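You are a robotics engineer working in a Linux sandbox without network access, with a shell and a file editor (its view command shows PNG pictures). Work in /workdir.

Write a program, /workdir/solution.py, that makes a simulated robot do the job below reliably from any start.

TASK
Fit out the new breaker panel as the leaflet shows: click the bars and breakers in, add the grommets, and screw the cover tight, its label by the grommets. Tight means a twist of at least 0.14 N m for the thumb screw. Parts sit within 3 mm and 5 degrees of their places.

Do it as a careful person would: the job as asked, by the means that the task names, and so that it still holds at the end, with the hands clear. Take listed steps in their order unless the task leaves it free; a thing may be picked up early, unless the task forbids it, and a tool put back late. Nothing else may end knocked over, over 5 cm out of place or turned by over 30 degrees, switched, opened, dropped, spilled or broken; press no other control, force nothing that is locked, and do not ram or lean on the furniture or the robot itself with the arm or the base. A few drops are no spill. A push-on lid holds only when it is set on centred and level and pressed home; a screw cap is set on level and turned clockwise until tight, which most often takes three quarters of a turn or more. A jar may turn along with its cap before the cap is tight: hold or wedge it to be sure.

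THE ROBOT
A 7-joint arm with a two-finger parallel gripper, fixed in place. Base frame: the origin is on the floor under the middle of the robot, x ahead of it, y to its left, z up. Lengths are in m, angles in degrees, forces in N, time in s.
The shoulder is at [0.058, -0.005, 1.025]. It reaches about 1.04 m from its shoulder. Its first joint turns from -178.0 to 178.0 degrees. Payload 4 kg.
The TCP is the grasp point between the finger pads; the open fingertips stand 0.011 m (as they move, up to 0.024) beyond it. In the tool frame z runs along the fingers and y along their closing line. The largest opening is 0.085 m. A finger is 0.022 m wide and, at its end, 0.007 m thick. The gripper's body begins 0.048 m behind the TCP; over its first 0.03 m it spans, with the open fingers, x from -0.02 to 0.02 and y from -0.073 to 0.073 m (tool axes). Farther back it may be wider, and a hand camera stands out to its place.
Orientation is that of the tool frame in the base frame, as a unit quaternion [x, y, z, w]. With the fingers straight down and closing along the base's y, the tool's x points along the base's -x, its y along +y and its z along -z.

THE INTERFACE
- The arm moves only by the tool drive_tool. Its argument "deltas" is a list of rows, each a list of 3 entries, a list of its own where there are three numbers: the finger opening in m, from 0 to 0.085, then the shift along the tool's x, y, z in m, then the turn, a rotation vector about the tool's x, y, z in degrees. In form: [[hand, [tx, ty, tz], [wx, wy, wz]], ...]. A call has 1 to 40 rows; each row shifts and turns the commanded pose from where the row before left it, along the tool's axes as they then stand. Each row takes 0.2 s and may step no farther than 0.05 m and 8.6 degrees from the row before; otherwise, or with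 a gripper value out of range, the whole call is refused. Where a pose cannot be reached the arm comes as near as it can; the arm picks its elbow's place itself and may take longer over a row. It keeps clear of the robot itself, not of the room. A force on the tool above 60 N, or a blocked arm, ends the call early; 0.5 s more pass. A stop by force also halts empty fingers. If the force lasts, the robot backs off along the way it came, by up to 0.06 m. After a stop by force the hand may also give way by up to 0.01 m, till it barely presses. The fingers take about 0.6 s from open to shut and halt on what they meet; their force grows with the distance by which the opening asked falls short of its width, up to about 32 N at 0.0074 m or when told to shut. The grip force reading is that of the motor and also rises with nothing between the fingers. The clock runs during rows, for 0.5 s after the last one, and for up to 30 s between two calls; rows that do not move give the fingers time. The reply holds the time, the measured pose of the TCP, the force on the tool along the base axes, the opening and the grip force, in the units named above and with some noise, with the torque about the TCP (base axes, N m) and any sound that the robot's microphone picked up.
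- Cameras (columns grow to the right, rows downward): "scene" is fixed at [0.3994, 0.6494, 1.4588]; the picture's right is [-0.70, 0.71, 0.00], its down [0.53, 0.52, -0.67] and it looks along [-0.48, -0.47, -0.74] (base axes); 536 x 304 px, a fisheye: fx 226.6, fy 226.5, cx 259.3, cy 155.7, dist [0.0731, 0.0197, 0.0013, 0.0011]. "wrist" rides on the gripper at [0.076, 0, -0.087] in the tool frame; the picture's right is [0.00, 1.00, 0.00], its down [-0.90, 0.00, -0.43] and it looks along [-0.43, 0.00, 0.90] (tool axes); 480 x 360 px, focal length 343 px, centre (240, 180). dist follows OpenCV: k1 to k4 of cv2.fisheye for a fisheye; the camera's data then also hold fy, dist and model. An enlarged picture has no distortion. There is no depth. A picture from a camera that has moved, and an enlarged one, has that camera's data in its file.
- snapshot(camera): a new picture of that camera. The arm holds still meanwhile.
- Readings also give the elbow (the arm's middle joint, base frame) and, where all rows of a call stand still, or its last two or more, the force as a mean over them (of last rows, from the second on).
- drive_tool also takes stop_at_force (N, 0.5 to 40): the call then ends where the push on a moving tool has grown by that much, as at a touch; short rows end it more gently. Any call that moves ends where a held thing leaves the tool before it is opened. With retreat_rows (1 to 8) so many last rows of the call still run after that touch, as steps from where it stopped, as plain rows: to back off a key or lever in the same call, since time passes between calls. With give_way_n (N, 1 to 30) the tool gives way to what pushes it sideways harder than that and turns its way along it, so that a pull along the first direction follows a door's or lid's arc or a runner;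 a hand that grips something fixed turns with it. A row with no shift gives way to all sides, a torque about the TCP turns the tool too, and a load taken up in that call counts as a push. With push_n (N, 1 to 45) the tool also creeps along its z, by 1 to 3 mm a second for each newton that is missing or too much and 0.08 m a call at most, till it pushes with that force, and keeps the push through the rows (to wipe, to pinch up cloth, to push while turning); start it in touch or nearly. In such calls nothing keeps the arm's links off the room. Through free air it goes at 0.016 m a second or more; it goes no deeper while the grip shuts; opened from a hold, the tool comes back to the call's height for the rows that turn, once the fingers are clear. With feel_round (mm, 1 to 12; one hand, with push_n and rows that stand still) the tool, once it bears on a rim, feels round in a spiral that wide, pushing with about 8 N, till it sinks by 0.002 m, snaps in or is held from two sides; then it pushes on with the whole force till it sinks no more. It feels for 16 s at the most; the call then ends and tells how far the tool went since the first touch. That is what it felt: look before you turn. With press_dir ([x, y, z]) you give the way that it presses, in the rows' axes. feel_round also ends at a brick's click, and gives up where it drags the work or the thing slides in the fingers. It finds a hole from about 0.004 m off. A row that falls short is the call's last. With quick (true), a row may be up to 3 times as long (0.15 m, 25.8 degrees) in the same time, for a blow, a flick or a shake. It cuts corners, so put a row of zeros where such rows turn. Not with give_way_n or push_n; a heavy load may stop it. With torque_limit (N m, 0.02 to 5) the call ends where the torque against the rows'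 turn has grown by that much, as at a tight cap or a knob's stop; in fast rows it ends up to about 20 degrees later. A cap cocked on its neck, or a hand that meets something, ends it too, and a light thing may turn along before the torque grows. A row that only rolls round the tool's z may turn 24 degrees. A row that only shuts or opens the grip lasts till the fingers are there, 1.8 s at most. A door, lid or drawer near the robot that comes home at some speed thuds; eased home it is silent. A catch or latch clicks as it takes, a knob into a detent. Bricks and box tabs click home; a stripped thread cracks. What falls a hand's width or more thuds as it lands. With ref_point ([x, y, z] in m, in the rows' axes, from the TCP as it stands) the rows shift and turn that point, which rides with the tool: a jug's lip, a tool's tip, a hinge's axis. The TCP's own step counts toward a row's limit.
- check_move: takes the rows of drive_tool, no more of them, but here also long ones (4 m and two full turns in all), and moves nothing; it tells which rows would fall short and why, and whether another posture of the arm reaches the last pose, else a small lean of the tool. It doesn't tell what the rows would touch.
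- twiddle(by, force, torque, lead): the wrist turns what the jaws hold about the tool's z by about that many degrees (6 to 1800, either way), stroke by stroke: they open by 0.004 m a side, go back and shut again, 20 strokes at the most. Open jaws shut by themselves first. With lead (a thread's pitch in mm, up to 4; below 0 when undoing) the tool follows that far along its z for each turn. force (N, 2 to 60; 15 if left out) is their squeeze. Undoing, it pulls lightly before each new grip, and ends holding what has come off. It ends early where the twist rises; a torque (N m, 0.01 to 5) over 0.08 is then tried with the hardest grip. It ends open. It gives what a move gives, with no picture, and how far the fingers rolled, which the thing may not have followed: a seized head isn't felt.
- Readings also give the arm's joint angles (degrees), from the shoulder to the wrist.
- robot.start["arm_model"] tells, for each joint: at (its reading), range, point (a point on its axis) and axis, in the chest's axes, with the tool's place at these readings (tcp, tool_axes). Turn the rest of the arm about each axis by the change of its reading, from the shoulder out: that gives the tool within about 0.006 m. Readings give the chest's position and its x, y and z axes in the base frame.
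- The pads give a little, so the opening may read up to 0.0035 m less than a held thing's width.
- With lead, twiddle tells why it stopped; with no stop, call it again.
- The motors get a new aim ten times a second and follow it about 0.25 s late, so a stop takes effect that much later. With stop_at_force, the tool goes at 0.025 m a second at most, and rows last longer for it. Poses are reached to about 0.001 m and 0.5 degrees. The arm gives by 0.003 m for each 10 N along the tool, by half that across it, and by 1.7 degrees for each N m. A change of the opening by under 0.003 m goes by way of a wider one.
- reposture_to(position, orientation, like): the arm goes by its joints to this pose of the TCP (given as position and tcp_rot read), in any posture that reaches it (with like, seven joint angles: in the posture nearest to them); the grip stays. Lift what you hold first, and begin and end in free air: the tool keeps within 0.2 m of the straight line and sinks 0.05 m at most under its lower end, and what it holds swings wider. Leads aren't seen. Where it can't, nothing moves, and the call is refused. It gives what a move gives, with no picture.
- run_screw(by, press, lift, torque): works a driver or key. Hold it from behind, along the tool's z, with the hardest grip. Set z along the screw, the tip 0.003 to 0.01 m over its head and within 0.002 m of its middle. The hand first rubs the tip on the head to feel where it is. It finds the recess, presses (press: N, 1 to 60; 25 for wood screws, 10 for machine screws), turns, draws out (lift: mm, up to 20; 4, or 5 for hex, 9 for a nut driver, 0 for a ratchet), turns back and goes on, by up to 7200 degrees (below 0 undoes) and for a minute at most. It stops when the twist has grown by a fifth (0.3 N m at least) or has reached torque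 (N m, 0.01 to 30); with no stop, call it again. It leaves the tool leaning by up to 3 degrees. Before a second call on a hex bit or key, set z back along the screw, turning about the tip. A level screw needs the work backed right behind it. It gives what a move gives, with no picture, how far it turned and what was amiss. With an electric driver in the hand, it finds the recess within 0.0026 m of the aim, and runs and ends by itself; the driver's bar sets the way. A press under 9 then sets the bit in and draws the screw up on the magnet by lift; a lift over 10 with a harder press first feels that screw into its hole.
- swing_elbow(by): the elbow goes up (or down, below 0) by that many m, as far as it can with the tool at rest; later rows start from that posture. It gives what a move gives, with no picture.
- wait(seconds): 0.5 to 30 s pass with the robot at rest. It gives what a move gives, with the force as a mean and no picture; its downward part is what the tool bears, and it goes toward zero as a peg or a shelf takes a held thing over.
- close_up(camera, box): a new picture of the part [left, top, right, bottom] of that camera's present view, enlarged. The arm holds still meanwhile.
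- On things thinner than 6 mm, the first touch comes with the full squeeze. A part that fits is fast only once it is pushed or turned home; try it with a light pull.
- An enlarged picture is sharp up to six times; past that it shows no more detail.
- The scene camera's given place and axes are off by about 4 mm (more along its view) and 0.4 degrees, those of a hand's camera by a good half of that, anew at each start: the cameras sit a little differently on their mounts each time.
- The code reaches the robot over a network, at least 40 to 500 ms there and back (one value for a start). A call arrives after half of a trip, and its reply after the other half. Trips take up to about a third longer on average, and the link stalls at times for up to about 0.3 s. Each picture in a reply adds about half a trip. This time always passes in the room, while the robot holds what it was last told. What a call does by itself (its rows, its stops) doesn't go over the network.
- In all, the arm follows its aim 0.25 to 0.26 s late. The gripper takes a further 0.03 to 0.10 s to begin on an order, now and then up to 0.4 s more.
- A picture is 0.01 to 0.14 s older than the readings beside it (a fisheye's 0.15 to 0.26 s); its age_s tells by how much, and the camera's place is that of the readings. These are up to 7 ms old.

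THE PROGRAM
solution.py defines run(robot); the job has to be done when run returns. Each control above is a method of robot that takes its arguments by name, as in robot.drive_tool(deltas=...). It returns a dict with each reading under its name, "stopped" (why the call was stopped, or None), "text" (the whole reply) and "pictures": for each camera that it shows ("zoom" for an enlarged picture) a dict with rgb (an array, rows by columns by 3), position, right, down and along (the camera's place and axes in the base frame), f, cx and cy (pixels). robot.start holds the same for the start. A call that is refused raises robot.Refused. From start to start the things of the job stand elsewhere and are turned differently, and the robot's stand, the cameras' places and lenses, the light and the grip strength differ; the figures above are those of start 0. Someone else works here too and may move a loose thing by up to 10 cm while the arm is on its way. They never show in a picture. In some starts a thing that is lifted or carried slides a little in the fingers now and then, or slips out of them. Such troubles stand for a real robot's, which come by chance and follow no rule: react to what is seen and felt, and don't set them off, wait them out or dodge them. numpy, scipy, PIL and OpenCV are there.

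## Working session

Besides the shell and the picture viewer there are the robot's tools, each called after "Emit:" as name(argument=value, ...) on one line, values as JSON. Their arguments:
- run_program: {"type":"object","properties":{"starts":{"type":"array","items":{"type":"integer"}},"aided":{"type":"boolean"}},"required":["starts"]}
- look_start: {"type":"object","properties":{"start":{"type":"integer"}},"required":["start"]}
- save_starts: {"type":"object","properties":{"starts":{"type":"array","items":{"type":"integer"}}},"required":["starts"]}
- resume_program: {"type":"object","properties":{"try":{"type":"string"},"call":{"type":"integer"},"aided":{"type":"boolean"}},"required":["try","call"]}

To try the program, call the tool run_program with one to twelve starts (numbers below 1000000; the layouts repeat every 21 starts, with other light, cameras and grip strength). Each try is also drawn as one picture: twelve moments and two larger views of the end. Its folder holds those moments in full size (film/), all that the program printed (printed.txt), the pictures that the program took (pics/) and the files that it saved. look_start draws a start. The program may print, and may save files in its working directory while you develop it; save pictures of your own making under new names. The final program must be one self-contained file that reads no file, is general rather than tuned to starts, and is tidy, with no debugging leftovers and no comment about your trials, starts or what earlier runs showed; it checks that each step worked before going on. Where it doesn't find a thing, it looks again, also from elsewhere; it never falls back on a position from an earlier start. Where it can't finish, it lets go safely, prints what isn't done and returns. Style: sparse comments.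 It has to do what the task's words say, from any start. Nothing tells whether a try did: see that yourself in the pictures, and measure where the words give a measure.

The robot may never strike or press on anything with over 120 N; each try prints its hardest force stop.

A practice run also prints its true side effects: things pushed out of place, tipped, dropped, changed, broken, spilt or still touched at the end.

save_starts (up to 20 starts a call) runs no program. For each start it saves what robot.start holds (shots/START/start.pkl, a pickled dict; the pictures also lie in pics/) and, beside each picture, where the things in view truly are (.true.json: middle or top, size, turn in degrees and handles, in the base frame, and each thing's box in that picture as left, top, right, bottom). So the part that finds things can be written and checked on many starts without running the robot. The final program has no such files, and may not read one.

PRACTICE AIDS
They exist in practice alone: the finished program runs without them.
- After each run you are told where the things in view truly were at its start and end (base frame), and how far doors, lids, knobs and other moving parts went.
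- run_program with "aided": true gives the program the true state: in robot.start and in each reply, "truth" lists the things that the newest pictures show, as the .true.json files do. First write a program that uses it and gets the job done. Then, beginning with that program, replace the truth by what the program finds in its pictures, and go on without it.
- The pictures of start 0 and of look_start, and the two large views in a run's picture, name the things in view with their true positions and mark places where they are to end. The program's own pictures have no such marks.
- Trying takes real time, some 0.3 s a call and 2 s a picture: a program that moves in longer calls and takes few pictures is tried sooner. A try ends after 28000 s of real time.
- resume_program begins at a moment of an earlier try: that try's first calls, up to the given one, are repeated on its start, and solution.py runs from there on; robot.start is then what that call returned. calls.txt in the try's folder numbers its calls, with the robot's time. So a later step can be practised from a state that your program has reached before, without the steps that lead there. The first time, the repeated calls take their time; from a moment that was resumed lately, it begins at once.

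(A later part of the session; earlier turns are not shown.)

```bash
cd /workdir; ls; ls src dev runs; cat src/a_geometry.py; cat src/b_shapes.py
```

```text
dev
my
pics
runs
shots
solution.py
src
start0
dev:
ba.py
c1.py
c2.py
c3.py
e1.py
e2.py
e3.py
e4.py
e5.py
e6.py
lib0.py
lib1.py
mont.py
t1.py
vis.py

runs:
002_start1
003_start7
004_start2
004_start2_m.npy
005_start2
005_start2_m.npy
006_start2
007_start2
008_start2
008_start23
008_start44
008_start65
009_start44

src:
a_geometry.py
b_shapes.py
d_arm.py
"""Fits out the bar breaker panel: bars, breakers, grommets, cover, thumb screws."""
import itertools

import cv2
import numpy as np
from scipy.spatial.transform import Rotation

MM = 0.001
EYE = np.eye(3)
UP = EYE[2]


# ---------------------------------------------------------------- geometry

def unit(v):
    v = np.asarray(v, float)
    return v / (np.linalg.norm(v, axis=-1, keepdims=True) + 1e-12)


def turn(vector):
    return Rotation.from_rotvec(vector, degrees=True).as_matrix()


def about(axis, degrees):
    return turn(np.multiply.outer(degrees, EYE[axis]))


def turn_vector(R):
    return Rotation.from_matrix(R).as_rotvec(degrees=True)


def angle_of(R):
    return np.degrees(np.arccos(np.clip((np.trace(R, axis1=-2, axis2=-1) - 1) / 2, -1, 1)))


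def between(a, b):
    return np.degrees(np.arccos(np.clip(np.sum(unit(a) * unit(b), -1), -1, 1)))


def swing(a, b):
    """The least turn that takes direction a to b, as a vector."""
    axis = np.cross(a, b)
    if np.linalg.norm(axis) < 1e-9:
        axis = np.cross(a, EYE[np.argmin(np.abs(a))])
    return unit(axis) * between(a, b)


def wrap(degrees):
    return (degrees + 180) % 360 - 180


def transposed(R):
    return np.swapaxes(R, -1, -2)


class Pose:
    """One rigid pose, or an array of them."""

    def __init__(self, p=(0, 0, 0), R=EYE):
        self.p, self.R = np.array(p, float), np.array(R, float)

    def __mul__(self, other):
        return Pose(self.p + (self.R @ other.p[..., None])[..., 0], self.R @ other.R)

    def __getitem__(self, index):
        return Pose(self.p[index], self.R[index])

    def __len__(self):
        return len(self.p)

    def inverse(self):
        back = transposed(self.R)
        return Pose(-(back @ self.p[..., None])[..., 0], back)

    def of(self, points):
        points = np.asarray(points, float)
        if self.p.ndim == 1:
            return points @ self.R.T + self.p
        return points @ transposed(self.R) + self.p[:, None]

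    def moved(self, by):
        return Pose(self.p + by, self.R)

    def raised(self, by):
        return self.moved(UP * by)

    def backed(self, by):
        return self.moved(-self.R[..., 2] * by)

    @property
    def yaw(self):
        return np.degrees(np.arctan2(self.R[1, 0], self.R[0, 0]))

    @staticmethod
    def stack(poses):
        return Pose([q.p for q in poses], [q.R for q in poses])

    @staticmethod
    def join(arrays):
        return Pose(np.concatenate([q.p for q in arrays]), np.concatenate([q.R for q in arrays]))


class Solids:
    """Oriented blocks; a round one is a cylinder about its z."""

    def __init__(self, centre, R, half, colour, round_):
        self.centre, self.R, self.half, self.colour, self.round = centre, R, half, colour, round_

    @staticmethod
    def of(rows):
        a = np.array([tuple(r) + (0,) * (8 - len(r)) for r in rows], float).reshape(-1, 8)
        ends = a[:, :6].reshape(-1, 3, 2) * MM
        return Solids(ends.mean(2), np.tile(EYE, (len(a), 1, 1)), np.abs(ends[..., 1] - ends[..., 0]) / 2,
                      a[:, 6].astype(int), a[:, 7] > 0)

    @staticmethod
    def join(items):
        items = [s.fields() for s in items] or [Solids.of([]).fields()]
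        return Solids(*map(np.concatenate, zip(*items)))

    def fields(self):
        return self.centre, self.R, self.half, self.colour, self.round

    def __getitem__(self, index):
        return Solids(*[f[index] for f in self.fields()])

    def __len__(self):
        return len(self.centre)

    def at(self, pose):
        return Solids(pose.of(self.centre), pose.R @ self.R, self.half, self.colour, self.round)

    def corners(self):
        signs = np.array(list(itertools.product((-1, 1), repeat=3)))
        return self.centre[:, None] + (signs * self.half[:, None]) @ transposed(self.R)

    def distances(self, points):
        """Signed distances, points by blocks."""
        q = np.einsum('pbi,bij->pbj', points[:, None] - self.centre, self.R)
        d = np.abs(q) - self.half
        d[:, self.round, :2] = (np.linalg.norm(q[..., :2], axis=-1) - self.half[:, 0])[:, self.round, None]
        return np.linalg.norm(np.maximum(d, 0), axis=-1) + np.minimum(d.max(-1), 0)

    def hit(self, i, origin, rays):
        """How far along each ray block i is met; infinite for a miss."""
        o, v, half = (origin - self.centre[i]) @ self.R[i], rays @ self.R[i] + 1e-12, self.half[i]
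        a, b = (-half - o) / v, (half - o) / v
        near, far = np.minimum(a, b), np.maximum(a, b)
        if self.round[i]:
            vv = v[..., 0] ** 2 + v[..., 1] ** 2
            mid = -(v[..., :2] @ o[:2]) / vv
            chord = mid ** 2 - (o[:2] @ o[:2] - half[0] ** 2) / vv
            chord = np.sign(chord) * np.sqrt(np.abs(chord))
            near[..., 0], far[..., 0] = mid - chord, mid + chord
        near = np.maximum(np.maximum(near[..., 0], near[..., 1]), near[..., 2])
        far = np.minimum(np.minimum(far[..., 0], far[..., 1]), far[..., 2])
        return np.where((near < far) & (far > 0), near, np.inf)


def gaps(body, poses, world, limit=0.03):
    """The gap between body and world at each pose, up to limit; below 0 they overlap."""
    result = np.full((len(poses), len(body)), limit)
    if not len(poses) or not len(world):
        return result
    centres = poses.of(body.centre)
    radii = np.linalg.norm(body.half, axis=1)
    for j in range(len(world)):
        local = (centres - world.centre[j]) @ world.R[j]
        outside = np.linalg.norm(np.maximum(np.abs(local) - world.half[j], 0), axis=-1)
        n, k = np.nonzero(outside - radii < result)
        if not len(n):
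            continue
        t, a, b = local[n, k], world.half[j], body.half[k]
        C = world.R[j].T @ poses.R[n] @ body.R[k]
        A = np.abs(C)
        gap = np.maximum((np.abs(t) - a - np.einsum('nij,nj->ni', A, b)).max(1),
                         (np.abs(np.einsum('ni,nij->nj', t, C)) - b - a @ A).max(1))
        for i in range(3):
            u, v = (i + 1) % 3, (i + 2) % 3
            length = np.sqrt(np.maximum(1 - C[:, i] ** 2, 1e-4))
            apart = np.abs(t[:, v, None] * C[:, u] - t[:, u, None] * C[:, v]) - a[u] * A[:, v] - a[v] * A[:, u] \
                - b[:, [1, 2, 0]] * A[:, i][:, [2, 0, 1]] - b[:, [2, 0, 1]] * A[:, i][:, [1, 2, 0]]
            gap = np.maximum(gap, np.where(length > 0.05, apart / length, -1).max(1))
        result[n, k] = np.minimum(result[n, k], gap)
    return result


# ---------------------------------------------------------------- shapes (mm)

WOOD, PALE, GREY, BLACK, RED, BLUE, YELLOW, GREEN, WHITE, BRASS, STEEL, OTHER = range(12)


def ring(centre, radius, axis=2, sign=1, count=10):
    """A round mark on a face, as edge rows: point, tangent, two normals, smooth, weight."""
    u, v, n = EYE[(axis + 1) % 3], EYE[(axis + 2) % 3], EYE[axis] * sign
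    a = (np.arange(count)[:, None] + 0.5) * 2 * np.pi / count
    out, along = np.cos(a) * u + np.sin(a) * v, np.cos(a) * v - np.sin(a) * u
    return [np.r_[(centre + radius * o) * MM, t, n, n, 0] for o, t in zip(out, along)]


class Shape:
    """Blocks, with points sampled on their edges and faces for matching with pictures."""

    def __init__(self, name, rows, step, marks=(), same=(EYE,), rests=(EYE,), paint=()):
        self.name, self.same, self.rests = name, np.array(same), np.array(rests)
        self.solids = Solids.of(rows)
        self.looks = Solids.of(list(rows) + list(paint))
        self.corners = self.solids.corners().reshape(-1, 3)
        self.middle = (self.corners.min(0) + self.corners.max(0)) / 2
        self.radius = np.linalg.norm(self.corners - self.middle, axis=1).max()
        self.colours = sorted(set(self.looks.colour))
        self.edges = np.array(self.sample_edges(step * MM) + list(marks))
        self.skin = self.sample_skin(step * MM)

    def colour_at(self, points):
        inside = self.looks.distances(points) < 0
        last = len(self.looks) - 1 - inside[:, ::-1].argmax(1)
        return np.where(inside.any(1), self.looks.colour[last], -1)

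    def sample_edges(self, step):
        rows, s = [], self.looks
        for centre, half, round_ in zip(s.centre, s.half, s.round):
            if round_:
                count = 24
                for a in np.arange(count) * 360 / count:
                    out, along = about(2, a).T[:2]
                    for end in (-1, 1) if half[0] > step or a % 45 == 0 else ():
                        rows.append(np.r_[centre + out * half[0] + UP * end * half[2], along, out, UP * end, 0])
                    for z in (-0.6, 0, 0.6) if half[2] > step else ():
                        rows.append(np.r_[centre + out * half[0] + UP * z * half[2], UP,
                                          about(2, a - 180 / count)[:, 0], about(2, a + 180 / count)[:, 0], 1])
                continue
            for axis, i, j in itertools.product(range(3), (-1, 1), (-1, 1)):
                n, m = EYE[(axis + 1) % 3] * i, EYE[(axis + 2) % 3] * j
                count = int(2 * half[axis] / step + 0.6)
                for t in (np.arange(count) + 0.5) * 2 / max(count, 1) - 1:
                    rows.append(np.r_[centre + (n + m + EYE[axis] * t) * half, EYE[axis], n, m, 0])
        rows = np.array(rows)
        P, n, m = rows[:, :3], rows[:, 6:9] * 4e-5, rows[:, 9:12] * 4e-5
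        own, above, beside, across = [self.colour_at(P + i * n + j * m) for i, j in ((-1, -1), (1, -1), (-1, 1), (1, 1))]
        hidden = (above >= 0) & (beside >= 0)
        seamless = ((above == own) | (beside == own) | (above == across) & (above >= 0) & (across == own)
                    | (beside == across) & (beside >= 0) & (across == own))
        rows[above >= 0, 6:9] = rows[above >= 0, 9:12]
        rows[beside >= 0, 9:12] = rows[beside >= 0, 6:9]
        return list(rows[(rows[:, 12] > 0) | ~hidden & ~seamless])

    def sample_skin(self, step):
        """Rows of point, normal, area and colour."""
        rows, s = [], self.looks
        for centre, half, colour, round_ in zip(s.centre, s.half, s.colour, s.round):
            counts = np.maximum((2 * half / step / 1.3).round().astype(int), 1)
            ticks = [((np.arange(c) + 0.5) * 2 / c - 1) * h for c, h in zip(counts, half)]
            for axis, sign in itertools.product((2,) if round_ else range(3), (-1, 1)):
                spots = np.array(list(itertools.product(*ticks[:axis], [sign * half[axis]], *ticks[axis + 1:])))
                area = 4 * half.prod() / half[axis] / len(spots)
                rows += [np.r_[centre + q, EYE[axis] * sign, area, colour] for q in spots
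                         if not round_ or np.hypot(*q[:2]) < half[0] * 0.9]
            for out, z in itertools.product(about(2, np.arange(0, 360, 30))[:, :, 0], ticks[2]) if round_ else ():
                rows.append(np.r_[centre + out * half[0] + UP * z, out, np.pi * half[0] * half[2] / 3 / counts[2], colour])
        rows = np.array(rows)
        return rows[self.colour_at(rows[:, :3] + rows[:, 3:6] * 4e-5) < 0]

    def resting(self, x, y, floor, R):
        """The pose with that turn whose middle is over x, y and whose lowest point is on the floor."""
        p = np.array([x, y, 0.0]) - R @ self.middle
        p[2] = floor - (self.corners @ R[2]).min()
        return Pose(p, R)


def mirrored(x0, x1, y0, y1, *rest, x=(1, -1), y=(1, -1)):
    return [(i * x0, i * x1, j * y0, j * y1, *rest) for i in x for j in y]


def disc(x, y, radius, z0, z1, colour):
    return x - radius, x + radius, y - radius, y + radius, z0, z1, colour, 1


RIM, BUS, SEAT, NOTCH, PITCH = 66, 14, 32, 42, 19
HOLES = [(i * 147, j * 82) for i, j in ((-1, -1), (1, 1), (1, -1), (-1, 1))]
SIDES = [EYE, about(1, 90), about(1, -90), about(0, 90), about(0, -90), about(0, 180)]
HALF_TURNS = [EYE, about(2, 180), about(0, 180), about(1, 180)]


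def panel_shape():
    rows = [(-160, 160, -95, 95, 0, 4, GREY), (-160, 160, 91, 95, 0, RIM, GREY), (-160, 160, -95, -91, 0, NOTCH, GREY),
            (-117.5, 117.5, -41.5, 41.5, 4, BUS, BLACK)]
    rows += mirrored(156, 160, -95, 95, 0, RIM, GREY, y=(1,)) + mirrored(138, 156, 73, 91, 0, RIM, GREY)
    rows += mirrored(10.5, 69.5, -95, -91, NOTCH, RIM, GREY, y=(1,)) + mirrored(90.5, 160, -95, -91, NOTCH, RIM, GREY, y=(1,))
    rows += mirrored(-117.5, 117.5, 38.5, 41.5, BUS, 20.5, BLACK, x=(1,)) + mirrored(160, 178, -9, 9, 0, 3, GREY, y=(1,))
    for y, colour in ((65, WHITE), (-65, GREEN)):
        rows += [(-73.5, 73.5, y - 9.5, y + 9.5, 4, SEAT, colour)]
        for wall in ((70.5, 73.5, y - 9.5, y + 9.5), (25, 73.5, y - 9.5, y - 6.5), (25, 73.5, y + 6.5, y + 9.5)):
            rows += mirrored(*wall, SEAT, 38, colour, y=(1,))
    paint = [(x - 1, x + 1, 12.5, 27.5, BUS, 21, OTHER) for x in np.arange(-5.5, 6) * PITCH]
    marks = [row for x, y in HOLES for row in ring((x, y, RIM), 2.75, count=12)]
    return Shape('panel', rows, 8, marks, paint=paint)


def breaker_shape(name, poles, colour):
    w, t = poles * PITCH / 2 - 0.5, 5 if poles == 1 else 14.5
    rows = [(-w, w, -38, 38, 0, 50, BLACK), (-w, w, -22, 22, 50, 60, colour), (-t, t, -12, -4, 60, 70, colour)]
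    paint = [disc((i - (poles - 1) / 2) * PITCH, -31, 3.6, 50, 50.4, STEEL) for i in range(poles)]
    return Shape(name, rows, 5, rests=SIDES[:5], paint=paint)


def bar_shape(name, colour):
    marks = [row for x in np.arange(-4.5, 5) * 13 for row in ring((x, 0, 16), 4, count=6)]
    return Shape(name, [(-70, 70, -6, 6, 0, 16, colour)], 6, marks, HALF_TURNS[:2], [SIDES[i] for i in (0, 1, 3, 5)])


def cover_shape():
    rows = mirrored(-160, 160, 23, 95, 0, 3, GREY, x=(1,)) + mirrored(115, 160, -23, 23, 0, 3, GREY, y=(1,))
    rows += [(-30, 30, 52, 58, 3, 25, BLACK)]
    marks = [row for x, y in HOLES for row in ring((x, y, 3), 3.5, count=8)]
    return Shape('cover', rows, 14, marks, paint=[(-114, 114, -75, -28, 3, 3.2, WHITE)])


PANEL = panel_shape()
GROUND_BAR, NEUTRAL_BAR = bar_shape('ground bar', BRASS), bar_shape('neutral bar', STEEL)
MAIN, DOUBLE = breaker_shape('main breaker', 2, BLACK), breaker_shape('double breaker', 2, GREEN)
RED_20, BLUE_15, YELLOW_GF = [breaker_shape(name + ' breaker', 1, colour)
                              for name, colour in (('red', RED), ('blue', BLUE), ('yellow', YELLOW))]
GROMMET = Shape('grommet', mirrored(-15, 15, 2.5, 6.5, 0, 24, BLACK, x=(1,)) + [(-10, 10, -2.5, 2.5, 0, 24, BLACK)],
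                3.5, same=HALF_TURNS, rests=[SIDES[i] for i in (0, 1, 3)])
COVER = cover_shape()
SCREW = Shape('thumb screw', [disc(0, 0, 9.5, 14, 28, STEEL), disc(0, 0, 2.5, 0, 14, STEEL)], 3.5,
              same=about(2, np.arange(0, 360, 15)), rests=[SIDES[i] for i in (0, 1, 5)])


def fingertip(opening):
    """How far the fingertips stand beyond the TCP."""
    return np.interp(opening, [0, 0.02, 0.03, 0.044, 0.06, 0.072, 0.085],
                     [0.0243, 0.0243, 0.0236, 0.0219, 0.0187, 0.0154, 0.0109])


def hand_shape(opening):
    """The first four blocks are the fingers' ends."""
    y, z = opening / 2 / MM, fingertip(opening) / MM
    rows = mirrored(-11, 11, y, y + 7.5, z - 6, z, BLACK, x=(1,)) + mirrored(-11, 11, y, y + 13, z - 37, z - 6, BLACK, x=(1,))
    rows += mirrored(-15, 15, y + 2, y + 31, z - 58, z - 37, BLACK, x=(1,))
    rows += mirrored(-20, 20, max(y - 12, 0), max(y + 31, 50), -48, z - 50, BLACK, x=(1,))
    reach = max(y + 31, 63)
    rows += [(-20, 20, -reach, reach, -93, -48, BLACK), (-56, -30, -16, 16, -120, -77, BLACK),
             (35, 99, -15, 15, -122, -77, BLACK), (30, 80, -49, 49, -172, -123, BLACK),
             (-37, 37, -37, 37, -150, -90, BLACK), (-45, 45, -45, 45, -355, -150, BLACK)]
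    return Solids.of(rows)
```

```bash
cd /workdir; cat src/d_arm.py; cat dev/vis.py; cat dev/mont.py
```

```text
# ---------------------------------------------------------------- arm

DOWN = np.diag([-1.0, 1.0, -1.0])
STILL = [0.0, 0.0, 0.0]


class Arm:
    """Turns poses into rows and keeps track of the commanded pose."""

    def __init__(self, robot):
        self.robot, start = robot, robot.start
        self.read(start)
        self.aim, self.opening = self.pose, start['gripper_width']
        points = np.array(start['arm_model']['point']) + start['chest position']
        self.shoulder = np.r_[points[0, :2], points[1, 2]]
        self.upper, self.fore = np.linalg.norm(points[3] - points[1]), np.linalg.norm(points[5] - points[3])
        self.wrist = np.linalg.norm(points[5] - start['position']) - 0.002
        self.lens = self.pose.inverse() * camera_pose(start['pictures']['wrist'])
        self.mount = Pose()

    def read(self, reply):
        self.pose = Pose(reply['position'], Rotation.from_quat(reply['tcp_rot']).as_matrix())
        self.width, self.joints = reply['gripper_width'], np.array(reply['joint angles'])
        self.force = np.array(reply.get('mean force', reply['wrist_force']))
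        self.moment = np.array(reply['moment'])
        self.stopped, self.heard = reply['stopped'] or '', str(reply.get('heard', ''))
        return reply

    def posture(self, poses):
        """Joint angles with the elbow up, and the shoulder's distance from the wrist."""
        x, z = poses.R[..., 0], poses.R[..., 2]
        w = poses.p - z * self.wrist - self.shoulder
        span, a, b = np.linalg.norm(w, axis=-1), self.upper, self.fore
        bend = np.degrees(np.arccos(np.clip((span ** 2 - a * a - b * b) / (2 * a * b), -1, 1)))
        lift = between(w, UP) - np.degrees(np.arccos(np.clip((a * a + span ** 2 - b * b) / (2 * a * span), -1, 1)))
        pan = np.degrees(np.arctan2(w[..., 1], w[..., 0]))
        frame = about(2, pan) @ about(1, lift + bend)
        v = np.einsum('...i,...ij->...j', z, frame)
        twist, pitch = np.degrees(np.arctan2(v[..., 1], v[..., 0])), between(v, UP)
        v = np.einsum('...i,...ij->...j', -x, frame @ about(2, twist) @ about(1, pitch))
        roll = -np.degrees(np.arctan2(v[..., 1], v[..., 0]))
        return np.stack([pan, lift, 0 * pan, bend, -twist, pitch, roll], -1), span

    def strain(self, poses):
        """0 for an easy pose, over 1 for one out of reach."""
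        q, span = self.posture(poses)
        full = self.upper + self.fore
        terms = [(span - full + 0.036) / 0.03, (q[..., 3] - 122) / 16, (q[..., 5] - 100) / 13, (28 - q[..., 5]) / 18,
                 (np.abs(q[..., 4]) - 85) / 35, (np.abs(q[..., 6]) - 135) / 27, (2 - q[..., 1]) / 25]
        return np.maximum(np.max(terms, 0), 0)

    def line(self, start, end, count):
        """Poses from start to end, rolling the way that the last joint allows."""
        lean = swing(start.R[:, 2], end.R[:, 2])
        rest = (turn(lean) @ start.R).T @ end.R
        roll = np.degrees(np.arctan2(rest[1, 0], rest[0, 0]))
        t = np.linspace(0, 1, 13)

        def at(t, roll):
            return Pose(start.p + np.outer(t, end.p - start.p), turn(np.outer(t, lean)) @ start.R @ about(2, t * roll))

        last = np.unwrap(self.posture(at(t, roll))[0][:, 6], period=360)
        if abs(last[-1]) > 180 and abs(roll) > 20:
            roll -= 360 * np.sign(roll)
        return at(np.linspace(0, 1, count + 1), roll)

    def route(self, stops, start=None, step=0.045, angle=8.2):
        """The poses that the rows lead through, the start first."""
        poses = [Pose.stack([start or self.aim])]
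        for end in stops:
            begin = poses[-1][-1]
            rough = self.line(begin, end, 12)
            turned = angle_of(transposed(rough.R[:-1]) @ rough.R[1:]).max() * 12
            count = int(max(np.linalg.norm(end.p - begin.p) / step, turned / angle)) + 1
            poses.append(self.line(begin, end, count)[1:])
        return Pose.join(poses)

    def follow(self, route, settle=0, **options):
        """Drives along a route that begins at the commanded pose; True if nothing stopped it."""
        steps = route[:-1].inverse() * route[1:]
        rows = [[self.opening, p.tolist(), w.tolist()] for p, w in zip(steps.p, turn_vector(steps.R))]
        rows += [[self.opening, STILL, STILL]] * settle
        heard = ''
        for first in range(0, len(rows), 40):
            self.read(self.robot.drive_tool(deltas=rows[first:first + 40], **options))
            heard = self.heard = heard + self.heard
            if self.stopped:
                self.aim = self.pose
                return False
        self.aim = route[-1]
        if np.linalg.norm(self.force) < 5 and not options:
            off = self.pose.p - self.aim.p
            if np.linalg.norm(off) > 0.004 or angle_of(self.pose.R @ self.aim.R.T) > 2:
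                self.aim, self.stopped = self.pose, 'fell short'
                return False
            self.aim = Pose(self.aim.p + 0.25 * off, turn(0.25 * turn_vector(self.pose.R @ self.aim.R.T)) @ self.aim.R)
        return True

    def move(self, *stops, step=0.045, angle=8.2, settle=0, **options):
        return self.follow(self.route(stops, step=step, angle=angle), settle, **options)

    def hold_still(self, rows=2):
        self.read(self.robot.drive_tool(deltas=[[self.opening, STILL, STILL]] * rows))

    def grip(self, opening):
        self.opening = float(np.clip(opening, 0, 0.085))
        self.hold_still(1)

    def reposture(self, pose):
        like = self.posture(pose)[0]
        try:
            self.read(self.robot.reposture_to(position=pose.p.tolist(), like=like.tolist(),
                                              orientation=Rotation.from_matrix(pose.R).as_quat().tolist()))
        except self.robot.Refused:
            return False
        self.aim = self.pose if self.stopped else pose
        return not self.stopped

    def picture(self, target=None, size=None):
        """A wrist picture, or an enlarged one of size metres about the target."""
        if target is not None:
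            q = (self.pose * self.lens * self.mount).inverse().of(target)
            info = self.robot.start['pictures']['wrist']
            full = np.array(info['rgb'].shape[1::-1], float)
            half = full / 2 * np.clip(size / q[2] * info['f'] / full[1], 0.2, 1)
            centre = np.clip(q[:2] / q[2] * info['f'] + [info['cx'], info['cy']], half, full - half)
            if half[0] < 0.42 * full[0]:
                box = np.r_[centre - half, centre + half].round().astype(int).tolist()
                return View(self.robot.close_up(camera='wrist', box=box)['pictures']['zoom'], self)
        return View(self.robot.snapshot(camera='wrist')['pictures']['wrist'], self)

    def viewpoint(self, target, distance, heading, lean=0, roll=0):
        """The tool's pose for a camera that looks at the target, leaning from plumb toward heading."""
        tool = about(2, heading + 180) @ DOWN
        level = turn(swing((tool @ self.lens.R)[:, 2], -UP)) @ tool
        R = turn(about(2, heading)[:, 1] * -lean) @ about(2, roll) @ level
        return Pose(target - (R @ self.lens.R)[:, 2] * distance - R @ self.lens.p, R)


import numpy as np, cv2, json, glob
from PIL import Image
from scipy.spatial.transform import Rotation as Rot
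from scipy.optimize import least_squares
def load(f):
    d=json.load(open(f[:-4]+'.json')); d['rgb']=np.array(Image.open(f).convert('RGB')); d['file']=f
    return d
def cam(d, m=np.zeros(6)):
    R=np.array([d['right'],d['down'],d['along']],float).T
    u,_,v=np.linalg.svd(R); R=u@v
    return np.array(d['position'])+R@m[:3], R@Rot.from_rotvec(m[3:6]).as_matrix()
def proj(d,P,m=np.zeros(6)):
    p,R=cam(d,m); q=(np.asarray(P,float)-p)@R
    if d.get('model')=='fisheye':
        r=np.hypot(q[...,0],q[...,1]); t=np.arctan2(r,q[...,2]); k=d['dist']
        td=t*(1+k[0]*t**2+k[1]*t**4+k[2]*t**6+k[3]*t**8)
        return np.stack([d['f']*td*q[...,0]/r+d['cx'],d['fy']*td*q[...,1]/r+d['cy']],-1)-0.5
    return np.stack([d['f']*q[...,0]/q[...,2]+d['cx'],d['f']*q[...,1]/q[...,2]+d['cy']],-1)-0.5
def ray(d,uv,m=np.zeros(6)):
    p,R=cam(d,m); uv=np.asarray(uv,float)+0.5
    v=np.stack([(uv[...,0]-d['cx'])/d['f'],(uv[...,1]-d['cy'])/d['f'],np.ones(uv.shape[:-1])],-1)@R.T
    return p,v/np.linalg.norm(v,axis=-1,keepdims=True)
def onz(d,uv,z,m=np.zeros(6)):
    p,v=ray(d,uv,m); return p+v*((z-p[2])/v[...,2])[...,None]
def plane(d,o,ex,ey,xr,yr,res,m=np.zeros(6)):
    xs=np.arange(xr[0],xr[1],res)+res/2; ys=np.arange(yr[1],yr[0],-res)-res/2
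    X,Y=np.meshgrid(xs,ys); P=np.asarray(o)+X[...,None]*np.asarray(ex)+Y[...,None]*np.asarray(ey)
    uv=proj(d,P,m).astype(np.float32)
    return cv2.remap(d['rgb'],uv[...,0],uv[...,1],cv2.INTER_CUBIC)
def grid(im,xr,yr,res,step=0.01,lab=1):
    im=im.copy(); h,w=im.shape[:2]
    for k in range(int(np.ceil(xr[0]/step)),int(np.floor(xr[1]/step))+1):
        x=int(round((k*step-xr[0])/res))
        if 0<=x<w:
            im[::3,x]=(0,255,255)
            if k%lab==0: cv2.putText(im,'%g'%round(k*step*1000,1),(x+1,10),0,0.35,(255,0,255),1)
    for k in range(int(np.ceil(yr[0]/step)),int(np.floor(yr[1]/step))+1):
        y=int(round((yr[1]-k*step)/res))
        if 0<=y<h:
            im[y,::3]=(0,255,255)
            if k%lab==0: cv2.putText(im,'%g'%round(k*step*1000,1),(0,y-1),0,0.35,(255,0,255),1)
    return im
def tri(rays):
    A=np.zeros((3,3));b=np.zeros(3)
    for p,v in rays:
        M=np.eye(3)-np.outer(v,v);A+=M;b+=M@p
    return np.linalg.solve(A,b)
def darkspot(d,uv,r):
    g=d['rgb'].mean(2); u,v=uv
    for it in range(4):
        x0,y0=int(round(u)),int(round(v)); k=int(r*1.6)+1
        if x0-k<0 or y0-k<0 or x0+k>=g.shape[1] or y0+k>=g.shape[0]: return None
        Y,X=np.mgrid[y0-k:y0+k+1,x0-k:x0+k+1]; s=g[Y,X]; rr=np.hypot(X-u,Y-v)
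        bg=np.median(s[(rr>1.3*r)&(rr<1.7*r)]); lo=s[rr<1.5*r].min()
        if lo>0.6*bg: return None
        w=np.clip((bg-s)/(bg-lo)-0.25,0,0.4)*(rr<1.6*r)
        u,v=(w*X).sum()/w.sum(),(w*Y).sum()/w.sum()
    return np.array([u,v])
import sys, glob
from PIL import Image, ImageDraw
def mont(files, out, cols=4, scale=1.0):
    ims=[Image.open(f).convert('RGB') for f in files]
    w=int(max(i.size[0] for i in ims)*scale); h=int(max(i.size[1] for i in ims)*scale)
    W=Image.new('RGB',(w*min(cols,len(ims)),h*((len(ims)+cols-1)//cols)))
    for k,(f,i) in enumerate(zip(files,ims)):
        i=i.resize((int(i.size[0]*scale),int(i.size[1]*scale)),Image.LANCZOS)
        ImageDraw.Draw(i).text((3,3),f.split('/')[-1][:-4],fill=(255,0,255))
        W.paste(i,((k%cols)*w,(k//cols)*h))
    W.save(out)
if __name__=='__main__':
    mont(sys.argv[3:], 'my/m.png', int(sys.argv[1]), float(sys.argv[2]))
```

View /workdir/start0/pics/000_scene.png

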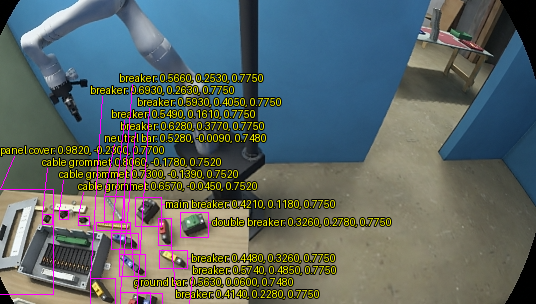

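```bash
cd /workdir; ls runs/004_start2/pics | head -50; ls runs/005_start2/pics | grep png | tr '\n' ' '; cat shots/0/pics/000_scene.true.json | head -c 2500; cat solution.py | head -150
```

```text
000_scene.json
000_scene.png
000_wrist.json
000_wrist.png
001_zoom.json
001_zoom.png
003_wrist.json
003_wrist.png
005_wrist.json
005_wrist.png
008_wrist.json
008_wrist.png
010_wrist.json
010_wrist.png
011_zoom.json
011_zoom.png
013_wrist.json
013_wrist.png
016_wrist.json
016_wrist.png
017_zoom.json
017_zoom.png
019_wrist.json
019_wrist.png
020_zoom.json
020_zoom.png
021_zoom.json
021_zoom.png
022_zoom.json
022_zoom.png
023_zoom.json
023_zoom.png
026_wrist.json
026_wrist.png
028_wrist.json
028_wrist.png
030_wrist.json
030_wrist.png
000_scene.png 000_wrist.png 004_zoom.png 005_wrist.png 009_zoom.png 010_wrist.png 014_zoom.png 015_wrist.png 018_zoom.png 019_wrist.png 022_zoom.png 024_wrist.png 027_zoom.png 028_wrist.png 032_zoom.png 033_wrist.png 036_zoom.png 037_wrist.png 041_zoom.png 042_wrist.png 045_wrist.png 046_zoom.png 047_zoom.png 049_zoom.png 052_wrist.png 053_zoom.png 054_zoom.png 059_wrist.png 060_zoom.png 061_zoom.png 064_wrist.png 065_zoom.png 069_wrist.png 070_zoom.png 074_wrist.png 075_zoom.png 078_wrist.png 079_zoom.png 083_wrist.png 084_zoom.png 089_wrist.png 090_zoom.png 095_wrist.png 096_zoom.png 100_wrist.png 101_zoom.png 105_wrist.png 106_zoom.png {"time_s": 0.0, "things": [{"name": "cable grommet", "centre": [0.657, -0.045, 0.752], "size": [0.03, 0.013, 0.024], "yaw": 147.0, "tilt": 0, "foot_top_z": [0.74, 0.764], "box": [78, 216, 89, 225]}, {"name": "cable grommet", "centre": [0.73, -0.139, 0.752], "size": [0.03, 0.013, 0.024], "yaw": 180.0, "tilt": 0, "foot_top_z": [0.74, 0.764], "box": [59, 210, 68, 219]}, {"name": "cable grommet", "centre": [0.806, -0.178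, 0.752], "size": [0.03, 0.013, 0.024], "yaw": -140.0, "tilt": 0, "foot_top_z": [0.74, 0.764], "box": [42, 214, 52, 224]}, {"name": "panel cover", "centre": [0.982, -0.23, 0.77], "size": [0.32, 0.19, 0.025], "yaw": -118.0, "tilt": 0, "foot_top_z": [0.758, 0.783], "box": [-25, 189, 53, 294]}, {"name": "neutral bar", "centre": [0.528, -0.009, 0.748], "size": [0.14, 0.012, 0.016], "yaw": 95.0, "tilt": 0, "foot_top_z": [0.74, 0.756], "box": [104, 196, 124, 221]}, {"name": "ground bar", "centre": [0.563, 0.06, 0.748], "size": [0.14, 0.012, 0.016], "yaw": -45.0, "tilt": 0, "foot_top_z": [0.74, 0.756], "box": [96, 222, 130, 230]}, {"name": "main breaker", "centre": [0.421, 0.118, 0.775], "size": [0.037, 0.076, 0.07], "yaw": -71.0, "tilt": 0, "foot_top_z": [0.74, 0.81], "box": [135, 197, 161, 226]}, {"name": "double breaker", "centre": [0.326, 0.278, 0.775], "size": [0.037, 0.076, 0.07], "yaw": -108.0, "tilt": 0, "foot_top_z": [0.74, 0.81], "box": [180, 212, 208, 237]}, {"name": "breaker", "centre": [0.628, 0.377, 0.775], "size": [0.018, 0.076, 0.07], "yaw": -51.0, "tilt": 0, "foot_top_z": [0.74, 0.81], "box": [120, 292, 150, 325]}, {"name": "breaker", "centre": [0.549, 0.161, 0.775], "size": [0.018, 0.076, 0.07], "yaw": 39.0, "tilt": 0, "foot_top_z": [0.74, 0.81], "box": [111, 233, 138, 249]}, {"name": "breaker", "centre": [0.448, 0.326, 0.775], "size": [0.018, 0.076, 0.07], "yaw": -156.0, "tilt": 0, "foot_top_z": [0.74, 0.81], "box": [159, 250, 187, 268]}, {"name": "breaker", "centre": [0.414, 0.228, 0.775], "size": [0.018, 0.076, 0.07], "yaw": 152.0, "tilt": 0, "foot_top_z": [0.74, 0.81], "box": [158, 218, 171, 245]}, {"name": "breaker", "centre": [0.574, 0.485, 0.775], "size": [0.018, 0.076, 0.07], "yaw": -97.0, "tilt": 0, "foot_top_z": [0.74, 0.81], "box": [152, 314, 188, 341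]}, {"name": "breaker", "centre": [0.593, 0.405, 0.775], "size": [0.018, 0.076, 0.07], "yaw": 134.0, "tilt": 0, "foot_top_z": [0.74, 0.81], "box": [137, 293, 162, 325]}, {"name": "breaker", "centre": [0.693, 0.263, 0.775], "size": [0.018, 0.076, 0.07], "yaw": -173.0, "tilt": 0import numpy as np, cv2, pickle
from scipy.spatial.transform import Rotation as Rot

def unit(v):
    v = np.asarray(v, float); return v/np.linalg.norm(v)
def rz(d): return Rot.from_euler('z', d, degrees=True).as_matrix()
def rv(v): return Rot.from_rotvec(v, degrees=True).as_matrix()
DOWN = np.diag([-1., 1, -1])
def toolR(yaw, tilt=0):
    # yaw: turn about vertical; tilt>0 leans the fingers toward the camera's side
    return rz(yaw) @ DOWN @ rv([0, tilt, 0])
class Arm:
    def __init__(s, robot):
        s.r = robot; s.last = robot.start; s.grip = 0.085; s.upd(robot.start)
    def upd(s, rep):
        s.last = rep
        if 'position' in rep:
            s.p = np.array(rep['position']); s.R = Rot.from_quat(rep['tcp_rot']).as_matrix()
        return rep
    def rows(s, p, R, p0=None, R0=None, step=0.045, ang=8., grip=None):
        p0 = s.p if p0 is None else p0; R0 = s.R if R0 is None else R0
        g = s.grip if grip is None else grip
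        w = Rot.from_matrix(R0.T @ R).as_rotvec(degrees=True); d = np.asarray(p)-p0
        n = int(max(1, np.ceil(np.linalg.norm(d)/step), np.ceil(np.linalg.norm(w)/ang)))
        return [[g, list(map(float,(R0 @ rv(w*i/n)).T @ d/n)), list(map(float,w/n))] for i in range(n)]
    def go(s, p, R=None, grip=None, step=0.045, ang=8., **kw):
        R = s.R if R is None else R
        if grip is not None: s.grip = grip
        rows = s.rows(p, R, step=step, ang=ang)
        for i in range(0, len(rows), 40):
            rep = s.upd(s.r.drive_tool(deltas=rows[i:i+40], **kw))
            if rep['stopped']: break
        e = Rot.from_matrix(s.R.T @ R).magnitude()*57.3
        print('go', np.round(p,4), 'err', np.round((s.p-p)*1000,1), round(e,2), rep['stopped'], rep['joint angles'], rep['wrist_force'])
        return rep
    def post(s, p, R, **kw):
        rep = s.upd(s.r.reposture_to(position=list(map(float,p)), orientation=list(map(float,Rot.from_matrix(R).as_quat())), **kw))
        print('post', np.round(p,4), 'err', np.round((s.p-p)*1000,1), rep['stopped'], rep['joint angles'])
        return rep
    def snap(s):
        return s.r.snapshot(camera='wrist')
    def zoom(s, box, cam='wrist'):
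        return s.r.close_up(camera=cam, box=box)
CAM_P = np.array([0.076, 0, -0.087]); CAM_Z = unit([-0.43, 0, 0.903])
def view(target, R, dist):
    return np.asarray(target) - R @ CAM_Z*dist - R @ CAM_P
LOG=open('log.txt','w')
def print(*a):
    LOG.write(' '.join(map(str,a))+'\n'); LOG.flush()
Z=[0,0,0]
def tip(w): return np.interp(w,[0,0.01,0.02,0.044,0.06,0.085],[0.024,0.0244,0.0243,0.0219,0.0187,0.0109])
class Arm2(Arm):
    def __init__(s,r):
        super().__init__(r); s.cp=s.p.copy(); s.cR=s.R.copy()
    def post(s,p,R,**kw):
        r=super().post(p,R,**kw); s.cp=np.array(p,float); s.cR=R; return r
    def mv(s,p,R=None,grip=None,step=0.045,still=0,tag='',free=True,**kw):
        R=s.cR if R is None else R; p=np.array(p,float)
        if grip is not None: s.grip=grip
        rows=s.rows(p,R,s.cp,s.cR,step=step)+[[s.grip,Z,Z]]*still
        r=s.upd(s.r.drive_tool(deltas=rows,**kw))
        if r['stopped']:
            d=p-s.cp; n=np.linalg.norm(d)
            s.cp=s.cp+d/n*((s.p-s.cp)@d/n) if n>0 else s.cp
        else: s.cp=p; s.cR=R
        if tag is not None: s.show(tag,p,R)
        return r
    def show(s,tag,p=None,R=None):
        r=s.last; p=s.cp if p is None else p; R=s.cR if R is None else R
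        extra={k:v for k,v in r.items() if k not in ('stopped','text','t','position','tcp_rot','wrist_force','moment','gripper_width','grip_force','joint angles','elbow',"joints allow a turn about the tool's z of",'chest position','chest axes','pictures','truth')}
        print(tag,'z %.1f'%((s.p[2]-0.74)*1000),'e',np.round((s.p-p)*1000,1),np.round(Rot.from_matrix(s.R@R.T).as_rotvec(degrees=True),1),'F',r['wrist_force'],r['moment'],'w',r['gripper_width'],r['grip_force'],(r['stopped'] or '')[:60],extra or '')
    def fine(s,p,R=None,tol=0.0004):
        s.mv(p,R,still=1,tag=None); R=s.cR
        for i in range(5):
            e=np.array(p)-s.p
            if np.linalg.norm(e[:2])<tol: break
            s.mv(s.cp+e*0.5,still=1,tag=None)
        s.show('fine %d'%i,np.array(p),R)
def run(robot):
    a = Arm2(robot)
    O=np.array([0.54,-0.35,0.74]); B=rz(-90)
    a.post([0.4,-0.1,0.98],toolR(90),like=[-15,30,0,80,0,70,-70])
    def brief():
        r=a.last; f=r.get('mean force',r['wrist_force'])
        return '%.1f(%.0f,%.0f,%.0f)%s'%((a.p[2]-.74)*1000,*f,r.get('heard',''))
    def job(name,c,yaw,h,w,goal,gyaw,tilt=0,dx=0,n=8,high=0.1):
        def pose(c,yaw):
            R=toolR(yaw,tilt); low=max(0,0.011*np.sin(np.radians(abs(tilt))))
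            return np.array(c)+rz(yaw)@[dx,0,0]+[0,0,h+low]-R[:,2]*tip(w),R
        P,R=pose(c,yaw)
        a.mv(P+[0,0,0.12],R,grip=w+0.012,tag=None); a.fine(P+[0,0,0.02]); a.mv(a.cp-[0,0,0.02],step=0.01,tag=None)
        a.mv(a.cp,grip=0.0,still=2,tag='shut '+name); rel=a.R.T@(a.p-P); a.mv(a.cp+[0,0,high],tag=None)
        P,R=pose(O+B@goal,gyaw); P=P+R@(rel*[1,0,0])
        a.mv(P+[0,0,high],R,tag=None); a.fine(P+[0,0,0.03 if 'grom' in name else 0.017])
        a.mv(a.cp-[0,0,0.04],step=0.003,stop_at_force=3,tag=None); out=[brief()]
        for i in range(n):
            if 'snap' in ''.join(out): break
            a.mv(a.cp-[0,0,0.0015],still=2,tag=None); out.append(brief())
        print(name,'goal z %.1f'%((P[2]-.74)*1000),out,np.round((a.p-P)*1000,1)); a.snap()
        if 'screw' in name: return
        a.mv(a.cp,grip=w+0.008,still=1,tag=None); print(brief()); a.mv([a.cp[0],a.cp[1],0.92],tag=None)
    job('main',[0.366,-0.102,0.74],-112+360,0.0505,0.044,[-0.095,0,0.015],270)
    job('double',[0.372,-0.015,0.74],124,0.0505,0.044,[-0.057+0.001,0.001,0.015],270)
    job('red',[0.477,-0.013,0.74],272,0.0505,0.044,[-0.0285-0.001,-0.0015,0.015],270,dx=0.003)
    job('blue',[0.485,-0.107,0.74],264,0.0505,0.044,[-0.0095+0.002,0,0.015],270,dx=0.003)
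    job('yellow',[0.431,0.098,0.74],44,0.0505,0.044,[0.0095,0,0.015],270,tilt=-25,dx=0.006)
    job('grom1',[0.393,-0.396,0.74],22+180,0.011,0.013,[-0.08,-0.093,0.0425],270)
    job('grom2',[0.412,-0.477,0.74],-86+360,0.011,0.013,[0,-0.093+0.001,0.0425],270)
    job('grom3',[0.52,-0.553,0.74],-23+180,0.011,0.013,[0.08+0.0015,-0.093,0.0425],270)
    job('screw',[0.2999,-0.4188,0.74],180,0.016,0.019,[-0.147,-0.082,0.0665-0.005],180,n=3)
    for k in range(3):
        r=a.upd(robot.twiddle(by=360,force=15,torque=0.16,lead=1.0)); print(r['text'].replace('\n','; ')[:700]); a.snap()
    a.cp=a.p.copy(); a.cR=a.R.copy(); a.mv(a.cp+[0,0,0.1],grip=0.04,tag=None); a.snap()
    print([t for t in a.last['truth'] if 'screw' in t['name']])
```

```bash
cd /workdir; python3 dev/mont.py 4 0.9 runs/004_start2/pics/0{03,05,08,10,13,16,19,26,28,30}_wrist.png runs/004_start2/pics/0{11,17}_zoom.png
```

```text
(no output)
```

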